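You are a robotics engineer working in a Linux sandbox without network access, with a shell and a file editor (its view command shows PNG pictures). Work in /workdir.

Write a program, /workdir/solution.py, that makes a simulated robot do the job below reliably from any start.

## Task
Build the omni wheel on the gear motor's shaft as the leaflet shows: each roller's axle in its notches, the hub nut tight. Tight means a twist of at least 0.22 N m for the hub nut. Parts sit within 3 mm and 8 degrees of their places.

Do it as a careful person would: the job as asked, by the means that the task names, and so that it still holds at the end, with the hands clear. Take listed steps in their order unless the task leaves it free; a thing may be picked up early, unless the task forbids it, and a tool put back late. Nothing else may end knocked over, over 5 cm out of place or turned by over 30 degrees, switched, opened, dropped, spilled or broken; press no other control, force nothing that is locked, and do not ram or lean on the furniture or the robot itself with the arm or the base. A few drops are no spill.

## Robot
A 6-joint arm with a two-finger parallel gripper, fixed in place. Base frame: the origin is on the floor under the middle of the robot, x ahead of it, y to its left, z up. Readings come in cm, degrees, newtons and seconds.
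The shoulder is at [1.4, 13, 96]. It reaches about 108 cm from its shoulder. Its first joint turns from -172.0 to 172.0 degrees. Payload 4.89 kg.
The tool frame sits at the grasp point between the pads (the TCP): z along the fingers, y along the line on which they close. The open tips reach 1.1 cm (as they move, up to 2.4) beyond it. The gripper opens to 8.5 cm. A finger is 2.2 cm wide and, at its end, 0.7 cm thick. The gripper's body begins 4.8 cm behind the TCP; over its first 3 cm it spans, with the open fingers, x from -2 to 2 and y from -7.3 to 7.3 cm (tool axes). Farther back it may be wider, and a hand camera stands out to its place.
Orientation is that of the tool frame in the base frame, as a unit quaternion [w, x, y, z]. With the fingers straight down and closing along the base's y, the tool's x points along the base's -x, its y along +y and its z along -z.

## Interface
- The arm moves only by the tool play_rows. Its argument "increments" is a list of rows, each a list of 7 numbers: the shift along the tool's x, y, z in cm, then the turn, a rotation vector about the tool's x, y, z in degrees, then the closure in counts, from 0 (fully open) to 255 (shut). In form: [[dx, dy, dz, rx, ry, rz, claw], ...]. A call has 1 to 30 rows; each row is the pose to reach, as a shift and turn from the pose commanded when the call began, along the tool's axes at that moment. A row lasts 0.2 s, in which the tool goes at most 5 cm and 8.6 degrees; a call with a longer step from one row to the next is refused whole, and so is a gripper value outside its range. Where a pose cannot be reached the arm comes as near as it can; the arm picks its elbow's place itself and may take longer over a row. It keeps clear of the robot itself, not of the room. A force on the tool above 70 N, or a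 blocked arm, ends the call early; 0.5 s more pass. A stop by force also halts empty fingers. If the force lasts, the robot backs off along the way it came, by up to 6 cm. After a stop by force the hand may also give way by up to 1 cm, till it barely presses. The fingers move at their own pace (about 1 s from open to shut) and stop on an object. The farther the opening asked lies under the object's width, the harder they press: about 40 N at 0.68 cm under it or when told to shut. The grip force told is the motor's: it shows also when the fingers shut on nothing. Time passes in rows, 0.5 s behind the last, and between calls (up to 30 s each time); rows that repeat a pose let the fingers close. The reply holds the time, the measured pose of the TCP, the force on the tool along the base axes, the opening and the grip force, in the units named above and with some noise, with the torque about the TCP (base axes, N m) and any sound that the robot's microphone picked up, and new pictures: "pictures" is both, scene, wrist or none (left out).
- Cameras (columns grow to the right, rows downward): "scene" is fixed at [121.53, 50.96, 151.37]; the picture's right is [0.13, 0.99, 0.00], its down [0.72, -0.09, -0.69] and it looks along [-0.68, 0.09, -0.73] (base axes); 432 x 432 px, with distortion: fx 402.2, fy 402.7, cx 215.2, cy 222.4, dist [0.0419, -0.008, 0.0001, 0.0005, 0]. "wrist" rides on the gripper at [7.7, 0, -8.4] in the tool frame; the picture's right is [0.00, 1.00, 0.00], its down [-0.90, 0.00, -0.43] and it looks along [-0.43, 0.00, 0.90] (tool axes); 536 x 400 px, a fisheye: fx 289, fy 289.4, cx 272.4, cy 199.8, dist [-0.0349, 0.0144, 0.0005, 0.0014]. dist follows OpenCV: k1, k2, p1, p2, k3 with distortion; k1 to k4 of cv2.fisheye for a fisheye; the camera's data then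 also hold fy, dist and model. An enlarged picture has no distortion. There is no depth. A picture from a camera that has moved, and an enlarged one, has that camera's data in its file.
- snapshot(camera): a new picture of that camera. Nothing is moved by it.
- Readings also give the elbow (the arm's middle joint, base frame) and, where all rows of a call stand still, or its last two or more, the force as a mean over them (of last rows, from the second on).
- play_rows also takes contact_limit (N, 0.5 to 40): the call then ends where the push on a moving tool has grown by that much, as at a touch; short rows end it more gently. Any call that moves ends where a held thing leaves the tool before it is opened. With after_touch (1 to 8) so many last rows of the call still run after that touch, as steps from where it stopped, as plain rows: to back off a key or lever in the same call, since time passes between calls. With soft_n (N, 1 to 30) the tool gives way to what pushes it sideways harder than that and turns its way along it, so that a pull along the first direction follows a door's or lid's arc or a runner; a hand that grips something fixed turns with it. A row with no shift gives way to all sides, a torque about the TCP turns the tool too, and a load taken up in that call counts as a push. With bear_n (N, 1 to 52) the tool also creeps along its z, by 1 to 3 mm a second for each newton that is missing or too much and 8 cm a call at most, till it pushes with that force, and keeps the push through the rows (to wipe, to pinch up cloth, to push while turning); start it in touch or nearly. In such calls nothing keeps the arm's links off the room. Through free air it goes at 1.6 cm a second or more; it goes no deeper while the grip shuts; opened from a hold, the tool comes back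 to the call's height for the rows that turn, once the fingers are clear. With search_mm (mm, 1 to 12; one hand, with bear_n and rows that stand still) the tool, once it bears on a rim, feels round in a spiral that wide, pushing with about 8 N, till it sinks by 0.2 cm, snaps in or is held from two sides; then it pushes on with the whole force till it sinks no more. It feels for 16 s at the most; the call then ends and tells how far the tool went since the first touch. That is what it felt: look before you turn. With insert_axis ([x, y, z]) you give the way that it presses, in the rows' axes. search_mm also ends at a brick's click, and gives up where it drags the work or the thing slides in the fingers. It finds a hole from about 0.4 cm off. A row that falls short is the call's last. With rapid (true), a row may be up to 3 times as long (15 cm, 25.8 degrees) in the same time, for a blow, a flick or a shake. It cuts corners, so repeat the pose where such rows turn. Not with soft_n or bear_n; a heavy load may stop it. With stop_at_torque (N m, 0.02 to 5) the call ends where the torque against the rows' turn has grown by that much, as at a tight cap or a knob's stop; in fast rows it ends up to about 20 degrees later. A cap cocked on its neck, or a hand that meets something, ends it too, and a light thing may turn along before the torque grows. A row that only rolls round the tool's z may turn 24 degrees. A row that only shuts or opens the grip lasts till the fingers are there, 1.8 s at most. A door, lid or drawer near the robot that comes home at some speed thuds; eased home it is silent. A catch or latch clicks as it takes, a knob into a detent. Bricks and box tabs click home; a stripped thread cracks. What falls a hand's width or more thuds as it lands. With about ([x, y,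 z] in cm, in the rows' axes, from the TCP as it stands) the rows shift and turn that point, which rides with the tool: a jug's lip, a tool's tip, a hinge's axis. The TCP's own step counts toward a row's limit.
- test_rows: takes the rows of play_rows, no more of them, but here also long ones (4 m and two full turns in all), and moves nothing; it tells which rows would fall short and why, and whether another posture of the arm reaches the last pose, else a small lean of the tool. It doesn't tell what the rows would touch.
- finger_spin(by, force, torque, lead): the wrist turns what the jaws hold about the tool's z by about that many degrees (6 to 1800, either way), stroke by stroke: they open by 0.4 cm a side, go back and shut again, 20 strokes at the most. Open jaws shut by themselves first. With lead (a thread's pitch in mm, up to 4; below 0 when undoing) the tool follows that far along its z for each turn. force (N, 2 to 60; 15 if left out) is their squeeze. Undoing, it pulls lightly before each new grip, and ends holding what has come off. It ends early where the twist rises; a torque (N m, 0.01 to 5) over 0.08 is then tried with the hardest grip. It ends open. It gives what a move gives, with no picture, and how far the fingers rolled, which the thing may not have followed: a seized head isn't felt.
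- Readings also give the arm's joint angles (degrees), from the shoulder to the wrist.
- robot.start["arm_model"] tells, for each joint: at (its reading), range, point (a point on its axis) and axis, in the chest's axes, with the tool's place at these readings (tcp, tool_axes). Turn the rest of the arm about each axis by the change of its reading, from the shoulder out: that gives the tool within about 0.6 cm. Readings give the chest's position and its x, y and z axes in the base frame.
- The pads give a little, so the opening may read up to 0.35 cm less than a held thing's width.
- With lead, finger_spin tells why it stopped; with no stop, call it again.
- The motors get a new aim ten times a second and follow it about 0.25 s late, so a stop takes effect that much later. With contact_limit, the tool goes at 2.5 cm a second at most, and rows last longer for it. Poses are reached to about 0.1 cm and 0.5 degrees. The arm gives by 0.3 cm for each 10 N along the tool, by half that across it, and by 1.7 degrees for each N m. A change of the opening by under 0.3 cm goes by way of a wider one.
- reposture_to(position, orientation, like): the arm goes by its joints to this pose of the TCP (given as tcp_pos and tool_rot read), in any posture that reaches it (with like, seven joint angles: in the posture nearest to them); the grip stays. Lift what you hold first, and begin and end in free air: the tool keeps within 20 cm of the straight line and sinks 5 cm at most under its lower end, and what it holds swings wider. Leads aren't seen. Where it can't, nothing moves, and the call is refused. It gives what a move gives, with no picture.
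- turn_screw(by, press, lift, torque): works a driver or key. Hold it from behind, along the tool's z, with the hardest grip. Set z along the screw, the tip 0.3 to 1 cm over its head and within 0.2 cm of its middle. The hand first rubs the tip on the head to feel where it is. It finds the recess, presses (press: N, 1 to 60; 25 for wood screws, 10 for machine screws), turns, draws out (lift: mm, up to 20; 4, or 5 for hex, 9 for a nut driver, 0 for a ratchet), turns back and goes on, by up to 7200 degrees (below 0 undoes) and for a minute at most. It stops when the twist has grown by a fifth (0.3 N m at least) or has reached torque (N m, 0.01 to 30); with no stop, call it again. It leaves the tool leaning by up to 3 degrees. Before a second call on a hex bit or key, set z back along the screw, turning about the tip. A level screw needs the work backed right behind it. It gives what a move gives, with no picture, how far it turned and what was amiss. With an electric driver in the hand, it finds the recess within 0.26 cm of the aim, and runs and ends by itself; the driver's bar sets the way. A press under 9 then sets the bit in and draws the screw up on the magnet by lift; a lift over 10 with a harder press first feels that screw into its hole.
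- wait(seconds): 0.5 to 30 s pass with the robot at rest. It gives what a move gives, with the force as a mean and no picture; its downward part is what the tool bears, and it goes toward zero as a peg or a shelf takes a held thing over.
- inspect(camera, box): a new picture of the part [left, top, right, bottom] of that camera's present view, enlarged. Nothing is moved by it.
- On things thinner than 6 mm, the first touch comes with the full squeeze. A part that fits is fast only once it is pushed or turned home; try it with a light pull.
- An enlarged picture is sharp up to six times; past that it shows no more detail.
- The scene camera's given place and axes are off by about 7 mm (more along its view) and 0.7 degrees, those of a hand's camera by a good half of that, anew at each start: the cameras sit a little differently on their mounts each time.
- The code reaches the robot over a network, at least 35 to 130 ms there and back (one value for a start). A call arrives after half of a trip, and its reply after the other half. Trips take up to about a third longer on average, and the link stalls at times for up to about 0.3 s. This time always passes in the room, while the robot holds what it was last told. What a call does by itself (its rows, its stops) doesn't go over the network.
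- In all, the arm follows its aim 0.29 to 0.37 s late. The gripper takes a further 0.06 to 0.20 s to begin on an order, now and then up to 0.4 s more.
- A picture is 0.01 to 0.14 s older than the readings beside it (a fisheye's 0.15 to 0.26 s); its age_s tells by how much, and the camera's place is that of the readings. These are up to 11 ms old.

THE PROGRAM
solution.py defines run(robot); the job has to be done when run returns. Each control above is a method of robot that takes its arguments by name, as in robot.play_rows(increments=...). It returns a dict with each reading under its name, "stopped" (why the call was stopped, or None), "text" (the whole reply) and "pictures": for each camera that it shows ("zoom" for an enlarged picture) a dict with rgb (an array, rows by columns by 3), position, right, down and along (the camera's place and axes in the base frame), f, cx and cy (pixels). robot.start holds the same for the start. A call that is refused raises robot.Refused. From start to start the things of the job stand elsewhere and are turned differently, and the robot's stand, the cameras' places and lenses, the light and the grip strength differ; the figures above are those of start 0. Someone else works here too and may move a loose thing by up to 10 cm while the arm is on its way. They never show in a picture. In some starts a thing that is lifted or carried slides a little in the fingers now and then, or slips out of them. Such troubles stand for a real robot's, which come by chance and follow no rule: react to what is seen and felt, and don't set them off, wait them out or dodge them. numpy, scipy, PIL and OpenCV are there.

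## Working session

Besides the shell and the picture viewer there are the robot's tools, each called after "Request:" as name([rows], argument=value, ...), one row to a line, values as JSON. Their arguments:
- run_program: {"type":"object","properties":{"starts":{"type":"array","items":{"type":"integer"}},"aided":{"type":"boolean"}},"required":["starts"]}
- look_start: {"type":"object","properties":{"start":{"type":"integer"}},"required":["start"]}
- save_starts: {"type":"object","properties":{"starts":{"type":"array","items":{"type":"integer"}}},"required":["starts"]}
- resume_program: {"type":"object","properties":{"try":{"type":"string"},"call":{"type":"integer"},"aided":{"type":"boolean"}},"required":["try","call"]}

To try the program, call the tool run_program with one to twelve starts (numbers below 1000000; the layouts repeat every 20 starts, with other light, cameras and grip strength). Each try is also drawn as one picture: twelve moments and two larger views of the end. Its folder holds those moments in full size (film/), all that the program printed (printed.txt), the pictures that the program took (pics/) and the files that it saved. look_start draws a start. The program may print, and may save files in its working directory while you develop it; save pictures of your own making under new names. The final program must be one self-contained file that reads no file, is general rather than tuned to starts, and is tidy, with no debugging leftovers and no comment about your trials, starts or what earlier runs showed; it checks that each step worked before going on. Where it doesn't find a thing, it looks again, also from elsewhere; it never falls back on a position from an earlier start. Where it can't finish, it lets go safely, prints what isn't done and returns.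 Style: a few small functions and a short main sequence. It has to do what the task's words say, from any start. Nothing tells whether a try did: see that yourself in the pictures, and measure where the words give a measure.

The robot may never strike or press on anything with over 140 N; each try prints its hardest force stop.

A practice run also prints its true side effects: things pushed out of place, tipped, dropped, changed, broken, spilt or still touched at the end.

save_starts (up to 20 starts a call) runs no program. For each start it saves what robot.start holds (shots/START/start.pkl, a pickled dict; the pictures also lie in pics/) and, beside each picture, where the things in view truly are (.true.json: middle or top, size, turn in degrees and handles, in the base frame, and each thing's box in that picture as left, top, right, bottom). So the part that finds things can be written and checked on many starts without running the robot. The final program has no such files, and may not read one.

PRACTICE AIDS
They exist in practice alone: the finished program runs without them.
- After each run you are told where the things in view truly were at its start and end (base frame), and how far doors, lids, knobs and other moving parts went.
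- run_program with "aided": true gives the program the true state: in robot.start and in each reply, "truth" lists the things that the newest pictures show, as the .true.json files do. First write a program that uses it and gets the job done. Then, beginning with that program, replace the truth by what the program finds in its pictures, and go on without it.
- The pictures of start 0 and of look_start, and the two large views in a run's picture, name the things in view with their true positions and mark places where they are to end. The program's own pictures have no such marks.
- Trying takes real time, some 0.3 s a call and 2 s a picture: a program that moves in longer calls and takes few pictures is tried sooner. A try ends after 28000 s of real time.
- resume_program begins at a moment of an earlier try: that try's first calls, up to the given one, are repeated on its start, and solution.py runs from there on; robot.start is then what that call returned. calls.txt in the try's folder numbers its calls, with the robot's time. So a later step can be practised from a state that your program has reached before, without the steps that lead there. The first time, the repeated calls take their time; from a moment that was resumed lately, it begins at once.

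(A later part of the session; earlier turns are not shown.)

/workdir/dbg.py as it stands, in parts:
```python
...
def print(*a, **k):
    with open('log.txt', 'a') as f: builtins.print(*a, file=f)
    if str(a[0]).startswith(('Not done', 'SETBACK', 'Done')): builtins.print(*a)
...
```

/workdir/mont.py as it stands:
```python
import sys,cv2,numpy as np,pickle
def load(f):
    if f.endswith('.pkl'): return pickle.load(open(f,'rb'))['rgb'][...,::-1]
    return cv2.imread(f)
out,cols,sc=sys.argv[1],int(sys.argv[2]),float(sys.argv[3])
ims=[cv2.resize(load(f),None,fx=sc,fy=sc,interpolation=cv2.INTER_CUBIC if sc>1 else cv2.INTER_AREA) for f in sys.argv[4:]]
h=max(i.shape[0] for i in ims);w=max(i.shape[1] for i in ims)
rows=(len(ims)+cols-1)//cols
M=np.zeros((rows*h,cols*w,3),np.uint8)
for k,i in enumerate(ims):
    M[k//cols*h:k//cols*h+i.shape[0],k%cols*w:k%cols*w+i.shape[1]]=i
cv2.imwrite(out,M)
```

```bash
cd /workdir && sed -n 1,330p p3_job.py
```

```text
# ---------------------------------------------------------------- the bench: what is known of it

def ring(radius, height):
    return np.c_[circle(radius, int(12 * radius) + 6), np.full(int(12 * radius) + 6, height)]


def levelled(roller):
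    """A roller's pose, turned about the axle till its y is level."""
    axle = roller[:3, 0]
    return pose_of(roller[:3, 3], (0, 0, heading(axle))) @ pose_of(turn=(0, slant(axle) - 90, 0))


class Bench:
    """The arm, its hand camera and what they have found out."""

    def __init__(self, robot):
        self.robot, self.arm = robot, Arm(robot)
        self.mount = np.zeros(6)
        self.level = self.arm.base[2] - BENCH_BELOW_CHEST
        self.colour = np.array([0.93, 1, 0.86]) * np.percentile(robot.start["pictures"]["scene"]["rgb"][..., 1], 75)
        self.lens = Shot(robot.start["pictures"]["wrist"], self.colour, self.mount)
        self.middle = self.plate = self.motor = self.wheel = self.chart = None
        self.held = self.hold = None
        self.leads, self.taken = {}, []
        self.dice = np.random.default_rng(0)
        self.setbacks = 0

    def snapshot(self, camera="wrist"):
        picture = self.robot.snapshot(camera=camera)["pictures"][camera]
        return Shot(picture, self.colour, self.mount if camera == "wrist" else np.zeros(6))

    def zoom(self, point, radius):
        """An enlarged picture of the ball of this radius round the point."""
        point = carry(self.lens.tool @ inv(self.arm.pose), point)
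        size = np.array(self.lens.pixels.shape[1::-1])
        half = np.clip(self.lens.picture["f"] * np.arctan(radius / norm(point - self.lens.given[:3, 3])), 45, 160)
        centre = np.clip(self.lens.project(point), half, size - half)
        box = [int(v) for v in (*(centre - half), *(centre + half))]
        return Shot(self.robot.inspect(camera="wrist", box=box)["pictures"]["zoom"], self.colour, self.mount)

    def travel(self, goal, rest=3):
        """Goes to the goal over everything that stands on the bench."""
        arm, height = self.arm, self.level + TRAVEL - 2
        if arm.aim[2, 3] < height - 0.5:
            arm.go(arm.drawn_in(raised(arm.aim, height - arm.aim[2, 3])), rest=0)
        if goal[2, 3] < height:
            arm.go(arm.drawn_in(raised(goal, height - goal[2, 3])), rest=0)
        arm.go(goal, rest=rest)

    def view(self, point, radius, twist=0.0, lean=0.0, height=TRAVEL):
        self.travel(self.arm.vantage(point, twist, lean, height))
        return self.zoom(point, radius)

    def fixtures(self, with_wheel=True):
        """Points on the motor and on the wheel."""
        rings = [(r, 0.2) for r in (3, 3.7, 4.4, 5)] + [(2.2, 0.8), (2.2, 1.4)] + [(1.85, z) for z in np.linspace(2, 7, 7)]
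        rings += [(1.1, SHOULDER), (0.7, 8.5), (0.7, 9.5), (0.7, HEX_TOP), (0.4, 11.3), (0.4, SHAFT_TIP)]
        if with_wheel and self.wheel is not None:
            rings += [(r, SHOULDER + z) for r in (3.5, 5.5, 7.4) for z in (-0.4, 1, 2.2)]
        return carry(self.motor, np.vstack([ring(*size) for size in rings]))

    def hiding(self, tool, point):
        """How much the motor and the wheel are in the way of the camera's sight of the point: 0 to 1."""
        points = self.fixtures(point[2] < self.level + 5) - point
        points = points[points[:, 2] > 2]
        if not len(points):
            return 0.0
        return ramp(norm(np.cross(points, unit(carry(tool, CAMERA_AT) - point)), axis=1).min(), 3, 0.5)


def chart_of(bench, shots, centre, half, step=0.25):
    return Chart(shots, (*centre[:2], bench.level + 1), half, step, bench.wheel)


def sweep(bench, bearings):
    """Wide pictures of the bench from high above."""
    shots = []
    for bearing, radius, lean in bearings:
        bench.travel(bench.arm.placed(bearing, radius, bench.level + 38, 0, lean))
        shots.append(bench.snapshot())
    return shots


def find_hub(bench):
    """Finds the hub roughly, in the fixed camera's picture or else by a sweep of the hand's."""
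    arm = bench.arm
    found = chart_of(bench, [bench.snapshot("scene")], arm.base, 115, 0.4).find(HUB, 0.45)
    if not found or bench.setbacks % 2:
        shots = sweep(bench, [(bearing, 55, 0) for bearing in range(-60, 100, 30)])
        found = chart_of(bench, shots, arm.base, 115, 0.4).find(HUB, 0.5)
    if not found:
        raise Setback("the hub is not in sight")
    bench.middle = found[0][:3, 3]
    arm.go(arm.drawn_in(raised(arm.aim, max(0, bench.level + 32 - arm.aim[2, 3]))), rest=0)
    bench.travel(arm.vantage(bench.middle, height=30))
    rgb = bench.snapshot().picture
    shot = Shot(rgb, (1, 1, 1), bench.mount)
    around = shot.project(bench.middle + np.vstack([ring(r, 0) for r in (9, 11, 13)]))
    bench.colour = np.median(cv2.remap(rgb["rgb"], *np.float32(around.T[:, None]), cv2.INTER_LINEAR)[0], 0)
    found = chart_of(bench, [Shot(rgb, bench.colour, bench.mount)], bench.middle, 25).find(HUB, 0.5)
    if not found:
        raise Setback("the hub is not where it was seen")
    return raised(found[0], -1)


def calibrate(bench):
    """Learns the hand camera's true place and the bench's height from several views of the hub."""
    bench.mount[:] = 0
    hub, shots = find_hub(bench), []
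    for twist, lean, height in ((0, 0, 22), (-75, 0, 14), (-150, 10, 19), (0, 25, 14), (90, 20, 18)):
        shot = bench.view(hub[:3, 3] + (0, 0, 1), 10, twist, lean, height)
        found = chart_of(bench, [shot], hub[:3, 3], 15).find(HUB, 0.5)
        if not found:
            raise Setback("the hub has been moved")
        shots.append(shot)
        hub, _ = fit([shot], HUB, raised(found[0], -1), (1, 1, 1, 0, 0, 5))
        hub, share = fit(shots, HUB, hub, (1, 1, 1, 0, 0, 5), 1.6, (0.5, 0.5, 0.5, 0.5, 0.5, 0.5))
        log("cal", hub, share, bench.mount)  #DBG
    dbg_draw("cal", "hub")  #DBG
    dbg_truth(bench, HUB, hub)  #DBG
    if share < 0.6:
        raise Setback("the views of the hub do not agree")
    bench.level, bench.middle = hub[2, 3], hub[:3, 3]


def survey(bench):
    """Charts the bench and notes where each kind of part seems to lie."""
    bearing = heading(bench.middle - bench.arm.base)
    if bench.motor is None:
        views = [(20, 52, 0), (16, 70, 15), (-12, 70, 15), (-40, 70, 15), (-44, 52, 0), (-12, 52, 0)]
    else:
        views = [(18, 52, 0), (14, 70, 15), (-14, 70, 15), (-18, 52, 0)]
    if bench.setbacks > 1:
        views += [(-42, 50, 0), (-38, 68, 20), (0, 76, 25), (38, 68, 20), (42, 50, 0), (0, 40, 0)]
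    shots = sweep(bench, [(bearing + turn, radius, lean) for turn, radius, lean in views])
    bench.chart, bench.taken = chart_of(bench, shots, bench.middle, 70), []
    bench.leads = {part.name: [pose for pose in bench.chart.find(part, least) if bench.chart.on_bench(pose, part)]
                   for part, least in ((PLATE, 0.3), (HUB, 0.5), (COVER, 0.35), (ROLLER, 0.35), (NUT, 0.4))}
    dbg_chart(bench)  #DBG


def find_motor(bench):
    """Measures the place of the motor's shaft and the turn of its hexagon from straight above."""
    survey(bench)
    for lead in bench.leads["plate"]:
        motor, shots = raised(lead, -1), []
        for twist in (100, -100):
            top = raised(motor, HEX_TOP)[:3, 3]
            bench.travel(bench.arm.vantage(top, twist, height=6) @ pose_of((-CAMERA_AT[0], 0, 0)))
            shots.append(bench.zoom(top, 2.6))
            motor, share = fit(shots, GEARBOX, motor, (1, 1, 0, 0, 0, 0), 1.2)
            log("motor", motor, share, (inv(lead) @ motor)[:2, 3])  #DBG
        dbg_draw("motor", "gearbox")  #DBG
        if share > 0.4:
            bench.plate, bench.middle = motor, motor[:3, 3]
            bench.motor = pose_of(motor[:3, 3], (0, 0, hexagon_yaw(shots, raised(motor, HEX_TOP)[:3, 3])))
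            log("hex", heading(bench.motor[:3, 0]), bench.arm.polar(motor)[:2])  #DBG
            return
    raise Setback("the motor is not in sight")


# ---------------------------------------------------------------- picking up and putting down

def measure(part, shots, guess, reach=0.8):
    """The pose of a loose part near the guess, and the share of its outline that is seen."""
    if part is not ROLLER:
        return fit(shots, part, guess, (1, 1, 0.3, 2, 2, 0) if part is NUT else (1, 1, 1, 8, 8, 6), reach)
    tries = [fit(shots, part, guess @ pose_of(turn=(0, tilt, 0)), (1, 1, 1, 0, 15, 15), reach) for tilt in (0, 20, -20)]
    pose, share = max(tries, key=lambda found: found[1])
    dbg_fit(shots, part, pose, share)  #DBG
    return levelled(pose), share


def follow(bench, part, lead, again=True):
    """Looks closely at a lead. Gives the pose of the part there, or near it, and the picture; else None."""
    point = lead[:3, 3]
    twist = min((0, 50, -50, 100, -100, 140, -140),
                key=lambda twist: bench.hiding(bench.arm.vantage(point, twist), point) + abs(twist) / 500)
    shot = bench.view(point, 10.5, twist)
    chart = chart_of(bench, [shot], point, 13)
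    for guess in sorted(chart.find(part, 0.3), key=lambda pose: apart(pose, lead))[:1]:
        pose, share = measure(part, [shot], raised(guess, part.rest - 1))
        log("locate", part.name, pose, share)  #DBG
        dbg_draw("locate", part.name)  #DBG
        dbg_truth(bench, part, pose)  #DBG
        if apart(pose, lead) > 3:
            return follow(bench, part, guess, False) if again and bench.chart.on_bench(guess, part) else None
        if share > 0.5 and abs(pose[2, 0]) < 0.7:
            return pose, shot
    return None


def locate(bench, part):
    """Follows the leads, then those of a new survey, till a loose part is found."""
    for fresh in (False, True):
        if fresh:
            survey(bench)
        while bench.leads[part.name]:
            found = follow(bench, part, bench.leads[part.name].pop(0))
            if found:
                return found
    raise Setback(f"no loose {part.name} is in sight")


def obstacles_round(bench, part, pose, shot):
    """Points on top of whatever lies round the part, and on the motor."""
    chart = Chart([shot], pose[:3, 3] + (0, 0, 1.3 - part.rest), 9, 0.3)
    beyond = (abs(carry(inv(pose), chart.points)[..., :2]) - abs(part.footprint).max(0)).max(-1)
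    off_plate = abs(carry(inv(bench.plate), chart.points)[..., :2]).max(-1) > PLATE_HALF + 1
    aloft = pose[2, 3] > bench.level + 5
    floor = bench.level + (SHOULDER if aloft else 0)
    points = [bench.fixtures(not aloft)]
    for colour, height in (("red", 2.4), ("blue", 1.0), ("yellow", 1.6), ("dark", 1.3), ("wood", 0.5)):
        there = (chart.layers[colour] > 0.6) & (beyond > 0.4) & (off_plate | (colour != "dark"))
        there = cv2.morphologyEx(np.uint8(there), cv2.MORPH_OPEN, np.ones((5, 5) if colour == "dark" else (3, 3))) > 0
        points.append(np.c_[chart.points[there][:, :2], np.full(there.sum(), floor + height)])
    dbg_obstacles(shot, points)  #DBG
    return np.vstack(points)


def choose_grasp(bench, part, pose, obstacles):
    """The grasp within reach that keeps best clear of the obstacles; after setbacks the choice varies."""
    arm, rated = bench.arm, []
    for option in grasps_of(part):
        tool = pose @ option.tool
        if slant(-tool[:3, 2]) < 56 and arm.reaches(tool) and arm.reaches(backed(tool, 3)):
            luck = bench.dice.uniform(0, 0.4 * bench.setbacks)
            rated.append((option.cost + (arm.polar(tool)[3] / 180) ** 2 + luck, option))
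    least, best = np.inf, None
    for cost, option in sorted(rated, key=lambda entry: entry[0]):
        if cost < least:
            tool = pose @ option.tool
            cost += 8 * max(0, 0.45 - clearance(arm, tool, option.width, option.opening, obstacles))
            cost += bench.hiding(backed(tool, READY), pose[:3, 3])
            least, best = (cost, option) if cost < least else (least, best)
    if best is None:
        raise Setback(f"the {part.name} is out of reach")
    log("grasp", least, best.tool @ FINGERS_DOWN, best.opening, clearance(arm, pose @ best.tool, best.width, best.opening, obstacles))  #DBG
    return best


def approach(bench, part, pose, shot):
    """Brings the open hand before the part and measures it again from there. Gives its pose and the grasp."""
    arm, obstacles = bench.arm, obstacles_round(bench, part, pose, shot)
    for _ in range(3):
        chosen = choose_grasp(bench, part, pose, obstacles)
        tool = pose @ chosen.tool
        bench.travel(arm.drawn_in(backed(tool, max(READY, (bench.level + TRAVEL - 2 - tool[2, 3]) / -tool[2, 2]))), rest=0)
        arm.go(arm.drawn_in(backed(tool, READY)), pace=2.5, rest=3)
        close = bench.zoom(pose[:3, 3], 9 if part in STARS else 4.5)
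        before, (pose, share) = pose, measure(part, [shot, close], pose, 0.5)
        log("close", pose, share)  #DBG
        dbg_draw("close", part.name)  #DBG
        dbg_truth(bench, part, pose)  #DBG
        if share < 0.3:
            raise Setback(f"the {part.name} is not where it was")
        if norm(before[:3, 3] - pose[:3, 3]) < 0.35 and norm(turn_of(inv(before) @ pose)) < 7:
            break
    return pose, chosen


def pick(bench, part, pose, shot):
    """Takes the part up and lifts it clear of the things on the bench."""
    arm = bench.arm
    bench.leads[part.name].insert(0, pose)
    pose, chosen = approach(bench, part, pose, shot)
    tool = pose @ chosen.tool
    arm.grip(chosen.opening)
    arm.go(backed(tool, 3), pace=1.5, rest=1)
    arm.move(tool, pace=0.5, contact_limit=8)
    if norm(arm.pose[:3, 3] - tool[:3, 3]) > 0.7:
        raise Setback(f"the fingers met something above the {part.name}")
    arm.grip(0)
    log("gripped", arm.width, inv(tool) @ arm.pose)  #DBG
    if not -0.45 < arm.width - chosen.width < 0.3:
        raise Setback(f"the fingers missed the {part.name}")
    bench.leads[part.name].pop(0)
    bench.held, bench.hold = part, inv(arm.pose) @ pose
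    if part is ROLLER:
        bench.hold = FINGERS_DOWN @ levelled(FINGERS_DOWN @ bench.hold)
    lift = 4.5
    if part is not ROLLER and apart(pose, bench.motor) < 1.5:
        lift = bench.level + SHAFT_TIP + 1.2 - pose[2, 3]
    arm.go(arm.drawn_in(raised(arm.aim, lift) if lift != 4.5 else backed(arm.aim, lift / -tool[2, 2])), pace=1.5, rest=0)


def check_hold(bench):
    """Measures how the held part now sits in the fingers."""
    part, pose = bench.held, bench.arm.pose @ bench.hold
    if bench.arm.width < 1.5:
        raise Setback(f"the {part.name} has slipped out")
    slack = {"roller": (0.5, 0.2, 0.5, 0, 10, 3), "nut": (0.3, 0.3, 0.3, 3, 3, 0)}.get(part.name, (0.5, 0.5, 0.5, 5, 5, 5))
    pose, share = fit([bench.zoom(pose[:3, 3], 8 if part in STARS else 4)], part, pose, slack, 0.7)
    log("hold", inv(bench.hold) @ inv(bench.arm.pose) @ pose, share)  #DBG
    dbg_draw("hold", part.name)  #DBG
    dbg_truth(bench, part, pose)  #DBG
    if share > 0.25:
        bench.hold = inv(bench.arm.pose) @ pose


def convey(bench, goal):
    """Carries the held part to the tool pose goal: low over the bench, and high only to pass the motor."""
    arm, part, axis = bench.arm, bench.held, bench.motor[:2, 3]
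    keep_off = (2.2 if bench.wheel is None else 7.4) + max(abs(part.footprint).max(), 4.6) + 1.2
    start, end = arm.aim @ bench.hold, goal @ bench.hold
    path = np.linspace(start[:2, 3], end[:2, 3], 60)
    gaps = norm(path - axis, axis=1)
    high = bench.level + SHAFT_TIP + 1.2 + part.rest
    if gaps.min() < min(keep_off, gaps[0] - 0.3) or start[2, 3] > bench.level + SHOULDER:
        if start[2, 3] < bench.level + SHOULDER:
            beside = axis + keep_off * unit(path[np.argmax(gaps < keep_off)] - axis)
            arm.go(arm.drawn_in(pose_of((*(beside - path[0]), 0)) @ arm.aim), pace=3, rest=0)
        arm.go(arm.drawn_in(raised(arm.aim, max(0, high - start[2, 3]))), pace=3, rest=0)
        arm.go(arm.drawn_in(raised(goal, max(0, high - end[2, 3]))), pace=3, rest=0)
    arm.go(arm.drawn_in(goal), pace=2, rest=3)


def release(bench):
    """Opens the fingers a little, draws them back and opens them wide."""
    arm = bench.arm
    arm.grip(min(arm.width + 0.9, 8.53))
    bench.held = None
    arm.go(arm.drawn_in(backed(arm.aim, 2)), pace=1, rest=0)
    arm.go(arm.drawn_in(backed(arm.aim, 5)), pace=2.5, rest=0)
    arm.grip(8.53)


def free_spot(bench, near, radius):
```

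```bash
cd /workdir && sed -n 331,800p p3_job.py
```

```text
    """The nearest bare place on the bench that is within easy reach and will not lie under the wheel."""
    points = bench.chart.points[..., :2]
    room = cv2.distanceTransform(np.uint8(bench.chart.layers["bench"] > 0.7), cv2.DIST_L2, 5) * bench.chart.step
    for spot in bench.taken:
        room = np.minimum(room, norm(points - spot, axis=-1) - 3)
    lack = (np.maximum(radius + 3.5 - room, 0) + np.maximum(radius + 13 - norm(points - bench.motor[:2, 3], axis=-1), 0)
            + np.maximum(norm(points - bench.arm.base[:2], axis=-1) - 86, 0))
    cost = norm(points - near, axis=-1) + 12 * lack + 1000 * (room < radius)
    bench.taken.append(points[np.unravel_index(cost.argmin(), cost.shape)])
    return bench.taken[-1]


def set_aside(bench):
    """Puts the held part down on a free spot, from where it can be taken straight from above."""
    arm, part = bench.arm, bench.held
    now = arm.aim @ bench.hold
    spot = free_spot(bench, now[:2, 3], abs(part.footprint).max())
    turn = heading(spot - arm.base[:2]) - heading(now[:3, 3] - arm.base)
    place = pose_of((*spot, bench.level + part.rest), (0, 0, heading(now[:3, 0]) + turn))
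    convey(bench, raised(place, 4.5) @ inv(bench.hold))
    check_hold(bench)
    arm.go(raised(place, 1.5) @ inv(bench.hold), pace=1.5, rest=0)
    arm.move(raised(place, -0.5) @ inv(bench.hold), pace=0.3, contact_limit=3)
    log("aside", place, inv(place) @ arm.pose @ bench.hold)  #DBG
    bench.leads[part.name].insert(0, place)
    release(bench)


def tool_for(bench, seats, lean):
    """Of seats that serve equally, the one that the held part is best brought to; None if all need more lean."""
    arm, rated = bench.arm, []
    for seat in seats:
        tool = seat @ inv(bench.hold)
        if slant(-tool[:3, 2]) < lean and arm.reaches(raised(tool, 2), 0.4):
            twist, out = arm.polar(tool)[3:5]
            rated.append(((twist / 90) ** 2 + (slant(-tool[:3, 2]) - 0.5 * out) / 2 + apart(tool, arm.aim) / 20, seat))
    return min(rated, key=lambda entry: entry[0])[1] if rated else None


def fetch(bench, part, seats, lean, found=None):
    """Takes a part up so that it can be put on one of the seats, by way of the bench if need be. Gives that seat."""
    for _ in range(3):
        pick(bench, part, *(found or locate(bench, part)))
        seat = tool_for(bench, seats, lean)
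        if seat is not None and (part is not ROLLER or abs(bench.hold[0, 0]) > 0.9):
            return seat
        set_aside(bench)
        found = None
    raise Setback(f"the {part.name} cannot be taken from above")


def insert(bench, seat, hover, force):
    """Lowers the held part onto its seat from this height above it, and keeps hold of it."""
    arm, part = bench.arm, bench.held

    def gap():
        return (arm.pose @ bench.hold)[2, 3] - seat[2, 3]

    convey(bench, raised(seat, hover) @ inv(bench.hold))
    dbg_save(bench, seat)  #DBG
    for _ in range(4):
        check_hold(bench)
        arm.go(arm.drawn_in(raised(seat, hover - 0.6) @ inv(bench.hold)), pace=0.5, turn=3)
        arm.move(raised(seat, -0.4) @ inv(bench.hold), pace=0.3, contact_limit=force)
        log("down", inv(seat) @ arm.pose @ bench.hold)  #DBG
        if gap() > 0.25 and arm.width > 1.5:
            arm.press(force + 2, 3)
            log("pressed", inv(seat) @ arm.pose @ bench.hold)  #DBG
        if gap() < 0.25:
            return
        arm.go(arm.drawn_in(raised(arm.aim, hover - gap())), pace=1, rest=3)
    raise Setback(f"the {part.name} does not go into its place")


# ---------------------------------------------------------------- the steps of the job

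def clear_motor(bench):
    """Moves the parts that would come to lie under the wheel."""
    for part, radius in ((ROLLER, 13), (NUT, 10)):
        while near := [lead for lead in bench.leads[part.name] if apart(lead, bench.motor) < radius]:
            lead = max(near, key=lambda lead: apart(lead, bench.motor))
            bench.leads[part.name] = [other for other in bench.leads[part.name] if other is not lead]
            found = follow(bench, part, lead)
            if found:
                pick(bench, part, *found)
                set_aside(bench)


def view_wheel(bench):
    return [bench.view(raised(bench.motor, SHOULDER + 1)[:3, 3], 10, twist, height=11) for twist in (-50, 50)]


def seated(shots, part, seat, slack):
    """The part's measured pose if it sits on the seat, else None."""
    pose, share = fit(shots, part, seat, slack, 0.7)
    off = inv(seat) @ pose
    log("seated?", part.name, off, share)  #DBG
    return pose if share > 0.4 and norm(off[:3, 3]) < 0.25 and norm(turn_of(off)) < 6 else None


def on_motor(bench, part):
    """Seeks the hub, the cover or the nut on the shaft or on the wheel. Gives its pose and a picture, or None."""
    shots, least, best = view_wheel(bench), 0.4, None
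    for height in np.arange(SHOULDER, SHAFT_TIP + 1):
        chart = Chart(shots, raised(bench.motor, height + 1)[:3, 3], 12)
        for guess in chart.find(part, 0.25)[:1]:
            pose, share = measure(part, shots, raised(guess, -1), 1.2)
            log("on motor?", pose, share)  #DBG
            if share > least and pose[2, 3] > bench.level + 5:
                least, best = share, (pose, shots[0])
    return best


def mount_star(bench, part, seat):
    """Puts the hub or the cover on its seat, at any sixth of a turn. Gives its measured pose."""
    found = on_motor(bench, part) if bench.setbacks else None
    seat = fetch(bench, part, [seat @ spin(60 * k) for k in range(6)], 55, found)
    insert(bench, seat, bench.level + SHAFT_TIP + 1.2 - seat[2, 3], 6)
    release(bench)
    pose = seated(view_wheel(bench), part, seat, (0.3, 0.3, 1, 2, 2, 5))
    dbg_draw("mounted", part.name)  #DBG
    if pose is None:
        raise Setback(f"the {part.name} does not sit in its place")
    return pose


def mount_hub(bench):
    bench.wheel = mount_star(bench, HUB, raised(bench.motor, SHOULDER))


def check_rollers(bench):
    """Gives the slots without a well seated roller, and a roller that lies astray on the wheel, if any."""
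    shots = view_wheel(bench)
    wheel = seated(shots, HUB, bench.wheel, (0.2, 0.2, 0.2, 2, 2, 4))
    bench.wheel = bench.wheel if wheel is None else wheel
    slots = [bench.wheel @ spin(30 + 60 * k) @ pose_of((AXLE_RADIUS, 0, AXLE_HEIGHT), (0, 0, 90)) for k in range(6)]
    chart = Chart(shots[:1], bench.wheel[:3, 3] + (0, 0, 1.5), 12)
    empty, stray = list(range(6)), None
    for guess in chart.find(ROLLER, 0.3):
        k = np.argmin([apart(guess, slot) for slot in slots])
        if apart(guess, slots[k]) < 1 and k in empty and seated(shots, ROLLER, slots[k], (0.3, 0.3, 0.5, 0, 6, 6)) is not None:
            empty.remove(k)
            dbg_truth(bench, ROLLER, slots[k])  #DBG
            continue
        pose, share = measure(ROLLER, shots, guess)
        log("stray?", pose, share)  #DBG
        if share > 0.4 and pose[2, 3] > bench.wheel[2, 3]:
            stray = pose, shots[0]
    dbg_draw("rollers", "hub", "roller")  #DBG
    return [slots[k] for k in empty], stray


def mount_rollers(bench):
    for _ in range(10):
        empty, stray = check_rollers(bench)
        if not empty:
            return
        seats = [slot @ spin(flip) @ pose_of(turn=(roll, 0, 0)) for slot in empty for flip in (0, 180) for roll in (0, 4, -4)]
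        insert(bench, fetch(bench, ROLLER, seats, 13, stray), 2.6, 3)
        release(bench)
    raise Setback("a roller does not stay in its notches")


def mount_cover(bench):
    mount_star(bench, COVER, raised(bench.wheel, ARMS_TOP))


def nut_seat(bench, height):
    return raised(bench.motor, SHOULDER + ARMS_TOP + COVER_HEIGHT + height)


def start_nut(bench):
    """Sets the nut on the shaft and turns it under a light push till a light pull shows that the thread holds."""
    arm = bench.arm
    found = on_motor(bench, NUT) if bench.setbacks else None
    seat = fetch(bench, NUT, [nut_seat(bench, THREAD) @ spin(yaw) for yaw in range(0, 360, 15)], 5, found)
    insert(bench, seat, 2.4, 4)
    for _ in range(3):
        centre = arm.pose @ bench.hold
        arm.go(centre @ spin(130 - arm.polar(arm.aim)[3]) @ inv(centre) @ arm.aim)
        for _ in range(2):
            arm.play([centre @ spin(-7.5 * k) @ inv(centre) @ arm.aim for k in range(1, 19)], bear_n=6)
        arm.go(raised(arm.aim, 0.2), pace=0.2)
        fast = not arm.move(raised(arm.aim, 0.6), pace=0.1, contact_limit=4)
        log('started', inv(seat) @ arm.pose @ bench.hold, fast, arm.reading['ft_force'])  #DBG
        if fast and arm.width > 1.5:
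            arm.grip(5.2)
            bench.held = None
            return
        arm.press(6, 3)
    raise Setback("the nut does not take the thread")


def tighten_nut(bench):
    """Runs the nut down till the twist rises, and checks that it then lies on the cover."""
    arm = bench.arm
    bearing, radius, height = arm.polar(nut_seat(bench, 0.8 + tip(3.5)))[:3]
    if bench.setbacks:
        bench.travel(arm.placed(bearing, radius, height + 3))
    for _ in range(6):
        arm.go(arm.placed(bearing, radius, height, np.clip(arm.polar(arm.aim)[3], -150, 130)), pace=1)
        arm.reading = bench.robot.finger_spin(by=900, torque=TIGHT_NM + 0.08, lead=PITCH_MM)
        arm.resync()
        log('spun', inv(nut_seat(bench, 0.8 + tip(3.5))) @ arm.pose @ FINGERS_DOWN, arm.reading['stopped'], arm.reading['text'].split('\n')[-3:-1])  #DBG
        if arm.reading["stopped"]:
            break
    tight = "torque asked" in (arm.reading["stopped"] or "")
    release(bench)
    pose = seated(view_wheel(bench), NUT, nut_seat(bench, 0), (0.2, 0.2, 0.5, 2, 2, 0))
    dbg_draw("nut", "nut")  #DBG
    if not tight or pose is None:
        raise Setback("the nut is not tight on the cover")


def recover(bench):
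    """After a setback: puts down what is held and brings the open hand up."""
    arm = bench.arm
    arm.resync()
    if bench.held is not None and arm.width > 1.5:
        set_aside(bench)
    else:
        release(bench)


def persist(bench, step, tries=8):
    """Does a step, anew after each setback. Gives None when it is done, else the last setback."""
    trouble = None
    for bench.setbacks in range(tries):
        try:
            if trouble:
                recover(bench)
            step(bench)
            return None
        except Setback as setback:
            trouble = setback
            log("SETBACK", step.__name__, trouble, dbg_state['calls'])  #DBG
    return trouble


def run(robot):
    bench = Bench(robot)
    for step in (calibrate, find_motor, clear_motor, mount_hub, mount_rollers, mount_cover, start_nut, tighten_nut):
        log("STEP", step.__name__, dbg_state.get('calls'))  #DBG
        trouble = persist(bench, step, 6)
        if trouble:
            print("Not done:", step.__name__, trouble)
            return
    print("Done.")
```

```bash
cd /workdir && ls runs | tail -20; ls runs/014_start2/dbg runs/014_start4/dbg; cat runs/014_start2/log.txt | head -40; python3 mont.py v/m.png 2 0.7 $(ls runs/014_start2/dbg/*motor.jpg | head -2) $(ls runs/014_start4/dbg/*motor.jpg | head -2) $(ls runs/014_start9/dbg/*motor.jpg | head -2)
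```

```text
006_start6
007_start12
008_start0
008_start6
009_start0
009_start6
010_start0
011_start0
012_start0
012_start13
012_start17
013_start0
014_start1
014_start2
014_start3
014_start4
014_start5
014_start7
014_start8
014_start9
runs/014_start2/dbg:
001_cal.jpg
002_chart.jpg
003_motor.jpg
004_chart.jpg
005_motor.jpg
006_chart.jpg
007_motor.jpg
008_chart.jpg
009_motor.jpg
010_chart.jpg
011_motor.jpg
012_chart.jpg
013_motor.jpg

runs/014_start4/dbg:
001_cal.jpg
002_chart.jpg
003_motor.jpg
004_chart.jpg
005_motor.jpg
006_chart.jpg
007_motor.jpg
008_chart.jpg
009_motor.jpg
010_chart.jpg
011_motor.jpg
012_chart.jpg
013_motor.jpg
STEP calibrate None
cal [23.09 66.92 74.40 | 55.3 0.0 0.0] 0.97 [-0.03  0.02  0.    0.22  0.26  0.13]
cal [23.02 67.11 74.43 | 55.3 0.0 0.0] 0.96 [0.07 0.21 0.08 0.28 0.28 0.13]
cal [23.01 67.12 73.52 | 55.0 0.0 0.0] 0.96 [ 0.13 -0.22  0.91  0.2   0.14  0.43]
cal [22.98 67.08 74.00 | 55.0 0.0 0.0] 0.87 [-0.03 -0.01  0.46  0.27  0.43  0.59]
cal [22.98 67.08 73.96 | 54.7 0.0 0.0] 0.87 [ 0.01 -0.05  0.49  0.22  0.3   0.78]
      truth err [ 0.08 -0.02 -0.04] yaw -0.3 tilt 0
STEP find_motor 16
survey {'plate': 1, 'hub': 1, 'cover': 1, 'roller': 7, 'nut': 1}
motor [43.09 61.84 73.96 | 0.0 0.0 0.0] 0.98 [0.36 0.25]
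motor [43.09 61.83 73.96 | 0.0 0.0 0.0] 0.16 [0.35 0.24]
SETBACK find_motor the motor is not in sight 33
survey {'plate': 1, 'hub': 1, 'cover': 1, 'roller': 7, 'nut': 1}
motor [43.09 61.83 73.96 | 0.0 0.0 0.0] 0.94 [0.36 0.5 ]
motor [43.09 61.82 73.96 | 0.0 0.0 0.0] 0.19 [0.35 0.49]
SETBACK find_motor the motor is not in sight 56
survey {'plate': 1, 'hub': 1, 'cover': 1, 'roller': 7, 'nut': 1}
motor [43.06 61.85 73.96 | 0.0 0.0 0.0] 1.0 [0.33 0.26]
motor [43.06 61.84 73.96 | 0.0 0.0 0.0] 0.09 [0.33 0.26]
SETBACK find_motor the motor is not in sight 91
survey {'plate': 1, 'hub': 1, 'cover': 1, 'roller': 7, 'nut': 1}
motor [43.09 61.86 73.96 | 0.0 0.0 0.0] 0.97 [0.35 0.27]
motor [43.09 61.85 73.96 | 0.0 0.0 0.0] 0.11 [0.35 0.27]
SETBACK find_motor the motor is not in sight 126
survey {'plate': 1, 'hub': 1, 'cover': 1, 'roller': 7, 'nut': 1}
motor [43.07 61.85 73.96 | 0.0 0.0 0.0] 0.9 [0.34 0.27]
motor [43.07 61.84 73.96 | 0.0 0.0 0.0] 0.16 [0.33 0.26]
SETBACK find_motor the motor is not in sight 161
survey {'plate': 1, 'hub': 1, 'cover': 1, 'roller': 7, 'nut': 1}
motor [43.09 61.83 73.96 | 0.0 0.0 0.0] 0.89 [0.36 0.24]
motor [43.00 61.75 73.96 | 0.0 0.0 0.0] 0.12 [0.27 0.17]
SETBACK find_motor the motor is not in sight 196
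Not done: find_motor the motor is not in sight
```

View /workdir/v/m.png

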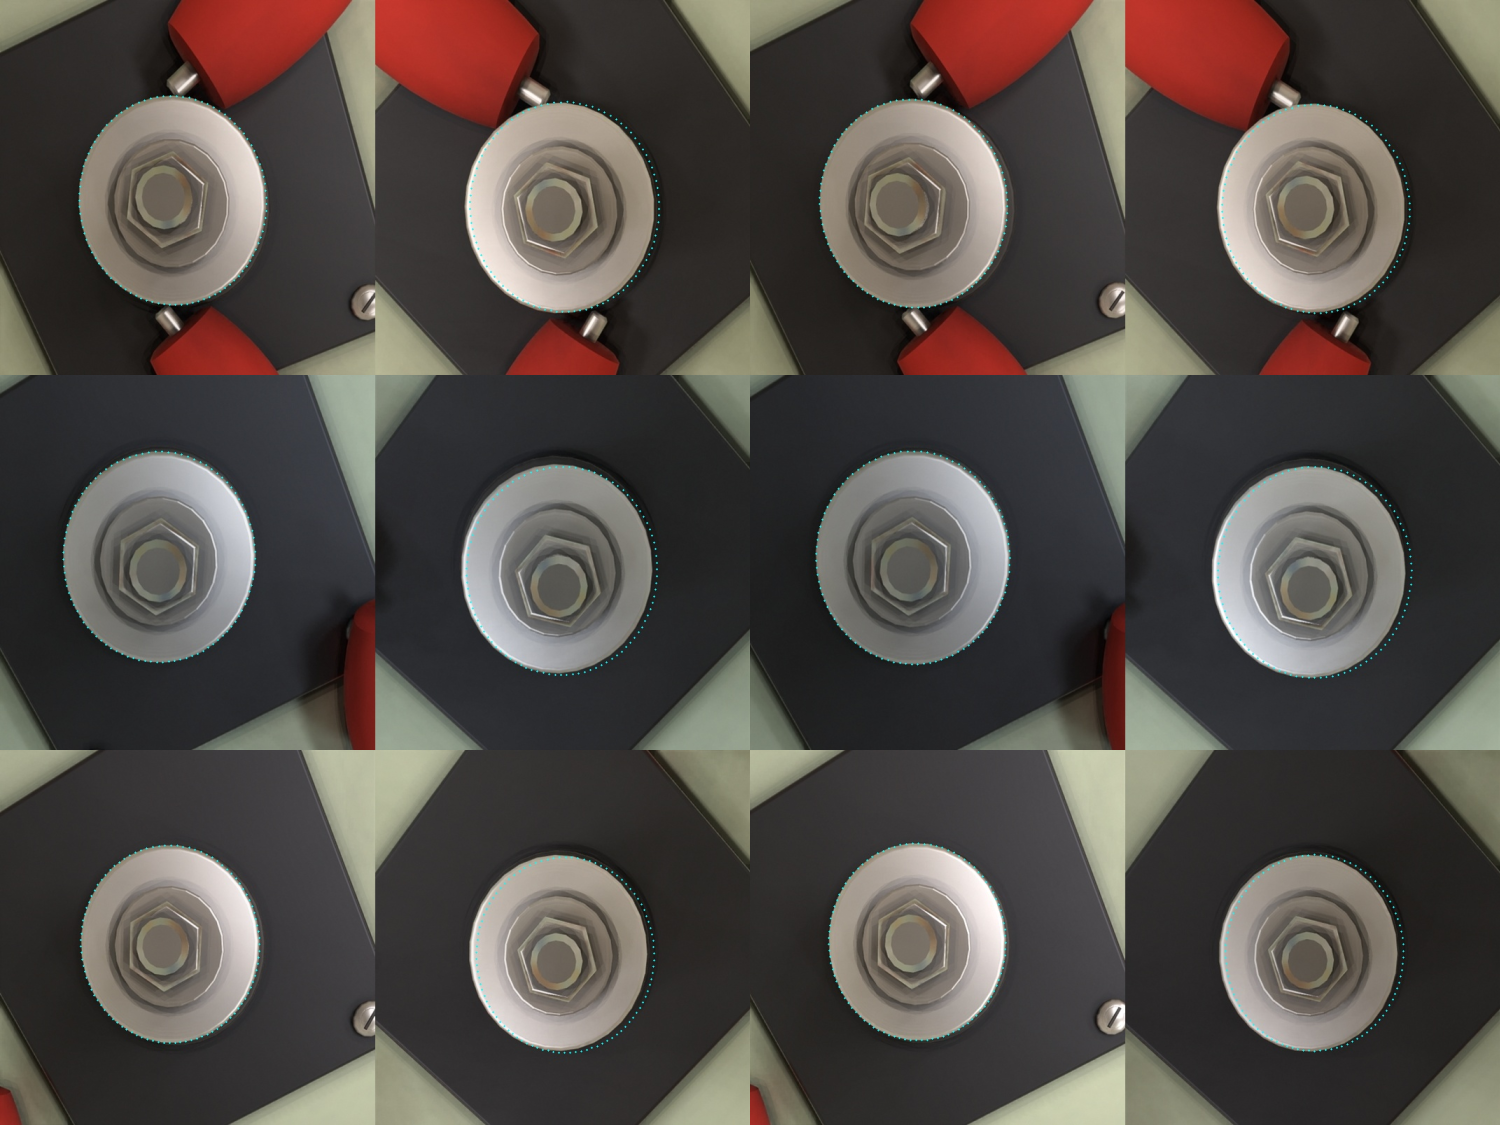

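```bash
cd /workdir && ls runs/014_start2; for s in 1 2 3 4 5 7 8 9; do echo $s; grep -A0 '^motor' runs/014_start$s/log.txt | head -2; grep '^cal' runs/014_start$s/log.txt | tail -1;  python3 - <<EOF
import json,glob
f=glob.glob('shots/$s/pics/*scene*.true.json')[0]
T=json.load(open(f))
T=T['things'] if isinstance(T,dict) else T
print([ (t['name'],t.get('centre')) for t in T if 'motor' in t['name']])
EOF
done; cat x2.py | head -40
```

```text
calls.txt
dbg
film
film.png
log.txt
pics
printed.txt
solution.py
1
motor [53.05 66.86 73.96 | 0.0 0.0 0.0] 1.0 [0.43 0.3 ]
motor [53.03 66.83 73.96 | 0.0 0.0 0.0] 0.3 [0.41 0.27]
cal [33.13 67.81 73.96 | 49.0 0.0 0.0] 0.87 [-0.12  0.07 -0.88  0.01 -0.24 -0.07]
[]
2
motor [43.09 61.84 73.96 | 0.0 0.0 0.0] 0.98 [0.36 0.25]
motor [43.09 61.83 73.96 | 0.0 0.0 0.0] 0.16 [0.35 0.24]
cal [22.98 67.08 73.96 | 54.7 0.0 0.0] 0.87 [ 0.01 -0.05  0.49  0.22  0.3   0.78]
[]
3
motor [52.99 66.76 73.95 | 0.0 0.0 0.0] 0.96 [0.48 0.39]
motor [53.00 66.82 73.95 | 0.0 0.0 0.0] 0.34 [0.5  0.45]
cal [33.26 71.12 73.95 | -0.1 0.0 0.0] 0.69 [-0.2  -0.12 -0.03 -0.22  0.16  0.35]
[]
4
motor [53.05 61.81 73.98 | 0.0 0.0 0.0] 1.0 [0.42 0.26]
motor [53.05 61.81 73.98 | 0.0 0.0 0.0] 0.16 [0.41 0.26]
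cal [32.14 64.80 73.98 | 31.9 0.0 0.0] 0.87 [-0.22 -0.67  0.01 -0.17  0.34 -0.43]
[]
5
motor [58.00 61.78 73.96 | 0.0 0.0 0.0] 1.0 [0.29 0.39]
motor [58.00 61.79 73.96 | 0.0 0.0 0.0] 0.99 [0.28 0.4 ]
cal [42.22 67.89 73.96 | 27.7 0.0 0.0] 0.88 [-0.14  0.19  1.25  0.33 -0.1   0.35]
[]
7
motor [43.00 71.80 73.95 | 0.0 0.0 0.0] 0.98 [0.36 0.59]
motor [43.01 71.83 73.95 | 0.0 0.0 0.0] 0.8 [0.37 0.61]
cal [28.14 75.71 73.95 | 31.6 0.0 0.0] 0.88 [ 0.33 -0.06 -0.09 -0.32 -0.16 -0.1 ]
[]
8
motor [57.98 61.81 74.00 | 0.0 0.0 0.0] 0.81 [0.3  0.42]
motor [57.99 61.81 74.00 | 0.0 0.0 0.0] 0.82 [0.3  0.42]
cal [37.94 68.64 74.00 | 4.4 0.0 0.0] 0.79 [ 0.23 -0.03  0.2  -0.26 -0.    0.16]
[]
9
motor [48.05 56.84 73.99 | 0.0 0.0 0.0] 1.0 [0.43 0.27]
motor [48.05 56.83 73.99 | 0.0 0.0 0.0] 0.1 [0.43 0.27]
cal [31.12 56.56 73.99 | 17.3 0.0 0.0] 0.84 [-0.09  0.12 -0.87  0.02  0.05  0.39]
[]

def run(robot):
    bench, seat = dbg_load(robot, '/workdir/runs/012_start0/state144.pk'); arm = bench.arm
    check_hold(bench)
    sg = np.sign((inv(seat) @ bench.wheel)[1, 3]) * -1
    for dy in (0, -0.15, 0.15, 0.3):
        for dx in (0, -0.1, 0.1, -0.2, 0.2, -0.3, 0.3):
            s = seat @ pose_of((dx, sg * dy, 0))
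            arm.go(raised(s, 2.6) @ inv(bench.hold), pace=1, rest=1)
            arm.go(raised(s, 2.0) @ inv(bench.hold), pace=.5)
            arm.move(raised(s, -0.4) @ inv(bench.hold), pace=0.3, contact_limit=3)
            o = inv(seat) @ arm.pose @ bench.hold
            log('probe', dx, dy, 'axial %.2f outward %.2f gap %.2f' % (o[0, 3], sg * o[1, 3], o[2, 3]))
            arm.go(raised(arm.aim, 2.6 - o[2, 3]), pace=1)
        check_hold(bench)
```

```bash
cd /workdir && grep -h -B12 -A22 "left the tool" runs/014_start8/log.txt | cut -c1-150 | head -60; for s in 012_start0 012_start13 012_start17 014_start1 014_start3 014_start5 014_start7 014_start8; do echo $s; grep -h "SETBACK" runs/$s/*.txt | sort -u | grep -v find_motor; cat runs/$s/log.txt runs/$s/printed.txt 2>/dev/null | grep '^hold' | awk '{gsub(/[\[\]|]/,""); d=sqrt($2*$2+$3*$3+$4*$4); a=sqrt($5*$5+$6*$6+$7*$7); printf "%.2f/%.0f(%.1f) ", d,a,$8} END {print ""}'; done
```

```text
survey {'plate': 1, 'hub': 1, 'cover': 1, 'roller': 7, 'nut': 1}
motor [57.98 61.81 74.00 | 0.0 0.0 0.0] 0.81 [0.3  0.42]
motor [57.99 61.81 74.00 | 0.0 0.0 0.0] 0.82 [0.3  0.42]
hex 30.22 [49.93 80.76]
STEP clear_motor 33
locate roller [50.78 59.21 75.24 | -5.8 -3.0 -0.0] 1.0
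      truth err [-0.02  0.01 -0.16] yaw 1.2 tilt 7
grasp 0.11 [0.00 0.00 1.40 | 0.0 0.0 0.0] 3.8 0.76
close [50.72 59.19 75.37 | -6.8 -7.7 0.0] 0.88
      truth err [-0.08 -0.01 -0.03] yaw 0.2 tilt 7
   t=72 ['contact_limit'] stopped:  F [0.2, 0.1, 0.2] miss [-0.01 0.07 0.04 | -0.2 -0.1 -0.2]
gripped 2.6 [-0.01 0.07 0.02 | -0.2 -0.1 -0.2]
   t=78 [] stopped: row 8: the held thing left the tool; the c F [-0.4, -0.3, 1.0] miss [-0.43 -3.99 -0.14 | 1.8 -2.1 -0.0]
SETBACK clear_motor the arm was stopped: stopped in row 8: the held thing left the tool; the commanded pose is now the measured one 46
locate roller [60.90 56.89 75.80 | 4.4 2.4 0.0] 1.0
      truth err [-0.    0.09 -0.1 ] yaw 0.4 tilt 0
grasp 1.6 [0.55 0.00 1.63 | 0.0 20.0 0.0] 3.8 0.49
close [60.87 56.86 75.92 | 4.0 0.6 0.0] 0.87
      truth err [-0.03  0.06  0.02] yaw -0.0 tilt 0
   t=100 ['contact_limit'] stopped:  F [0.0, 0.9, 0.3] miss [-0.04 0.10 -0.18 | 0.2 0.1 0.1]
gripped 2.63 [-0.03 0.10 -0.19 | 0.2 0.1 0.1]
hold [0.02 0.10 -0.03 | -0.7 -1.8 0.0] 0.79
      truth err [ 0.02  0.01 -0.02] yaw -0.1 tilt 1
   t=114 ['contact_limit'] stopped: row 8: the force on the tool changed by as F [0.4, -0.2, -0.1] miss [0.15 0.07 -0.49 | 0.3 -0.3 -0.1]
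aside [43.44 57.39 75.30 | 15.8 0.0 0.0] [0.05 0.08 0.01 | -0.3 -0.3 -0.1]
STEP mount_hub 78
locate hub [37.94 68.63 74.01 | 4.4 0.0 -0.0] 0.99
      truth err [-0.06  0.03  0.01] yaw 0.4 tilt 0
grasp 0.0 [0.00 0.00 3.85 | 60.0 0.0 0.0] 4.0 9.02
close [37.94 68.63 73.98 | 4.4 -0.0 0.0] 0.96
      truth err [-0.06  0.03 -0.02] yaw 0.4 tilt 0
   t=135 ['contact_limit'] stopped:  F [-0.1, 0.1, -0.1] miss [0.09 0.00 0.09 | -0.1 0.1 0.1]
gripped 2.61 [0.08 -0.10 0.09 | -0.1 0.2 0.0]
saved 95 hub
hold [0.05 -0.08 -0.00 | 0.1 -0.0 0.0] 0.66
      truth err [-0.08 -0.02 -0.01] yaw 0.4 tilt 0
012_start0
SETBACK mount_hub the hub is not where it was 87
0.11/3(0.8) 0.10/0(0.9) 0.14/0(0.7) 0.14/1(0.8) 0.06/2(0.8) 0.07/1(0.9) 0.08/1(0.8) 0.13/1(0.8) 0.07/2(0.8) 0.12/0(0.6) 0.29/2(0.8) 
012_start13
0.18/0(0.8) 0.28/0(0.8) 0.17/2(0.8) 0.18/0(0.7) 0.04/0(0.8) 0.14/2(0.9) 0.08/1(0.8) 0.09/1(0.8) 0.05/1(0.8) 0.09/1(0.8) 0.09/0(0.7) 0.21/1(0.8) 
012_start17
0.08/2(0.8) 0.14/0(0.8) 0.10/0(0.7) 0.04/1(0.9) 0.05/2(0.8) 0.05/1(0.9) 0.06/2(0.8) 0.09/1(0.8) 0.16/4(0.8) 0.39/3(0.3) 0.14/2(0.8) 0.08/1(0.8) 
014_start1
0.07/1(0.8) 0.07/1(0.8) 0.02/1(0.8) 0.48/0(0.8) 0.04/1(0.9) 0.08/1(0.8) 0.12/4(0.7) 0.40/2(0.8) 0.13/3(0.7) 0.04/1(0.8) 0.09/0(0.6) 0.09/1(0.8) 0.15/2(0.8) 
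014_start3
0.12/1(0.8) 0.10/0(1.0) 0.12/0(0.7) 0.04/1(0.9) 0.05/1(0.9) 0.10/3(0.8) 0.16/2(1.0) 0.04/1(0.8) 0.04/1(0.8) 0.03/1(0.8) 0.03/0(0.6) 0.05/2(0.8) 0.11/0(0.8) 
014_start5
SETBACK mount_cover the cover is not where it was 293
0.09/0(0.8) 0.14/4(0.9) 0.05/0(0.6) 0.09/3(0.9) 0.10/1(0.9) 0.05/1(0.8) 0.10/0(0.8) 0.10/2(0.8) 0.15/3(0.8) 0.06/0(0.6) 0.18/2(0.8) 0.29/1(0.7) 
014_start7
0.30/0(0.9) 0.50/0(0.8) 0.04/1(0.9) 0.07/2(0.9) 0.06/2(0.8) 0.07/0(0.9) 0.15/3(0.8) 0.08/1(0.8) 0.07/0(0.6) 0.13/1(0.8) 
014_start8
SETBACK clear_motor the arm was stopped: stopped in row 8: the held thing left the tool; the commanded pose is now the measured one 46
0.11/2(0.8) 0.09/0(0.7) 0.08/2(0.8) 0.04/0(0.9) 0.09/1(0.9) 0.13/1(0.9) 0.18/1(0.9) 0.05/1(0.8) 0.17/1(0.7) 0.05/0(0.6) 0.09/1(0.8) 
```

```bash
cd /workdir && cat runs/014_start{1,3,5,7,8}/log.txt runs/012_start{0,13,17}/printed.txt > v/all.txt; echo locate; grep '^locate roller' v/all.txt | awk '{print $NF}' | sort -n | tr '\n' ' '; echo; grep -A1 '^locate roller' v/all.txt | awk '/^locate/{l=$0; s=$NF} /truth/{if (s<0.8) print l, $0}' | cut -c1-140; echo close; grep '^close' v/all.txt | awk '{print $NF}' | sort -n | tr '\n' ' '; echo; grep 'seated? hub' v/all.txt | awk 'NR%8==1' ; grep 'seated? cover' v/all.txt;  grep 'seated? nut' v/all.txt; grep -c pressed v/all.txt; grep -c '^down' v/all.txt; grep started v/all.txt
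```

```text
locate
0.85 0.88 0.88 0.91 0.92 0.95 0.96 0.96 0.97 1.0 1.0 1.0 1.0 1.0 1.0 1.0 1.0 1.0 1.0 1.0 1.0 1.0 1.0 1.0 1.0 1.0 1.0 1.0 1.0 1.0 1.0 1.0 1.0 1.0 1.0 1.0 1.0 1.0 1.0 1.0 1.0 1.0 1.0 1.0 1.0 1.0 1.0 1.0 1.0 1.0 1.0 1.0 1.0 1.0 1.0 1.0 1.0 1.0 1.0 1.0 1.0 1.0 1.0 1.0 1.0 1.0 1.0 1.0 
close
0.01 0.02 0.71 0.76 0.77 0.81 0.81 0.82 0.82 0.84 0.85 0.85 0.85 0.85 0.86 0.86 0.87 0.88 0.88 0.88 0.88 0.88 0.88 0.89 0.9 0.9 0.9 0.92 0.92 0.95 0.95 0.95 0.95 0.96 0.96 0.96 0.96 0.96 0.96 0.96 0.96 0.96 0.96 0.96 0.96 0.96 0.96 0.96 0.96 0.96 0.96 0.96 0.96 0.96 0.96 0.97 0.97 0.97 0.99 0.99 1.0 1.0 1.0 1.0 1.0 1.0 1.0 1.0 1.0 1.0 1.0 1.0 1.0 1.0 1.0 1.0 1.0 1.0 1.0 1.0 1.0 1.0 1.0 1.0 1.0 1.0 1.0 1.0 1.0 1.0 1.0 1.0 1.0 1.0 1.0 1.0 1.0 1.0 1.0 1.0 1.0 
seated? hub [-0.00 0.01 -0.04 | -0.0 -0.2 0.1] 0.96
seated? hub [0.00 -0.03 -0.05 | 0.1 0.1 0.2] 0.96
seated? hub [0.03 0.02 -0.05 | -0.2 -0.1 0.1] 0.88
seated? hub [-0.01 -0.02 -0.03 | 0.2 -0.1 0.0] 0.96
seated? hub [0.01 0.01 -0.01 | -0.2 0.1 0.0] 0.96
seated? hub [-0.00 -0.01 -0.01 | 0.2 0.1 -0.0] 0.96
seated? hub [-0.03 0.01 -0.02 | -0.2 0.1 0.2] 0.96
seated? hub [-0.10 -0.22 -0.01 | -0.2 -0.1 -0.1] 0.96
seated? cover [0.03 -0.01 -0.03 | -0.2 -0.0 0.0] 0.93
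seated? cover [0.01 0.02 0.08 | -0.0 0.1 -0.0] 0.92
seated? cover [-0.02 -0.03 0.00 | -0.1 -0.1 0.1] 0.87
seated? cover [-0.01 -0.02 0.02 | -0.2 0.0 0.1] 0.92
seated? cover [-0.02 0.04 -0.08 | 0.3 -0.3 0.1] 0.84
seated? cover [-0.06 -0.04 0.03 | 0.0 0.0 -0.1] 0.93
seated? cover [-0.02 0.02 0.02 | 0.2 0.1 -0.1] 0.9
seated? cover [0.01 0.03 0.03 | 2.0 -0.1 -0.0] 0.84
seated? nut [-0.02 0.00 -0.05 | -0.0 0.1 -0.9] 0.97
seated? nut [-0.03 -0.01 -0.12 | -0.0 0.8 -0.3] 0.97
seated? nut [-0.01 -0.01 -0.05 | 0.0 0.7 0.9] 0.99
seated? nut [-0.02 0.01 -0.07 | -0.0 0.4 -0.3] 1.0
seated? nut [0.00 -0.00 -0.05 | 0.0 0.7 0.7] 0.95
15
72
started [0.01 -0.03 -0.25 | -145.0 -0.5 -0.2] True [-0.5, -0.2, -1.3]
started [0.03 -0.23 -0.24 | -128.5 0.2 -0.0] True [-3.8, -3.2, -0.1]
started [0.01 0.07 -0.18 | -133.6 -0.1 -0.2] True [-3.7, -4.3, 0.9]
started [0.02 -0.77 -0.07 | -135.3 -0.5 0.1] True [-2.3, -4.7, 1.6]
started [0.12 -0.15 -0.25 | -133.5 -0.3 -0.0] True [2.9, -5.1, -0.3]
started [0.09 -0.17 0.50 | -104.5 2.3 -1.2]
started [-0.32 -0.01 0.38 | -96.8 -0.5 1.8]
started [-0.03 -0.07 0.46 | -145.9 1.9 -1.0]
```

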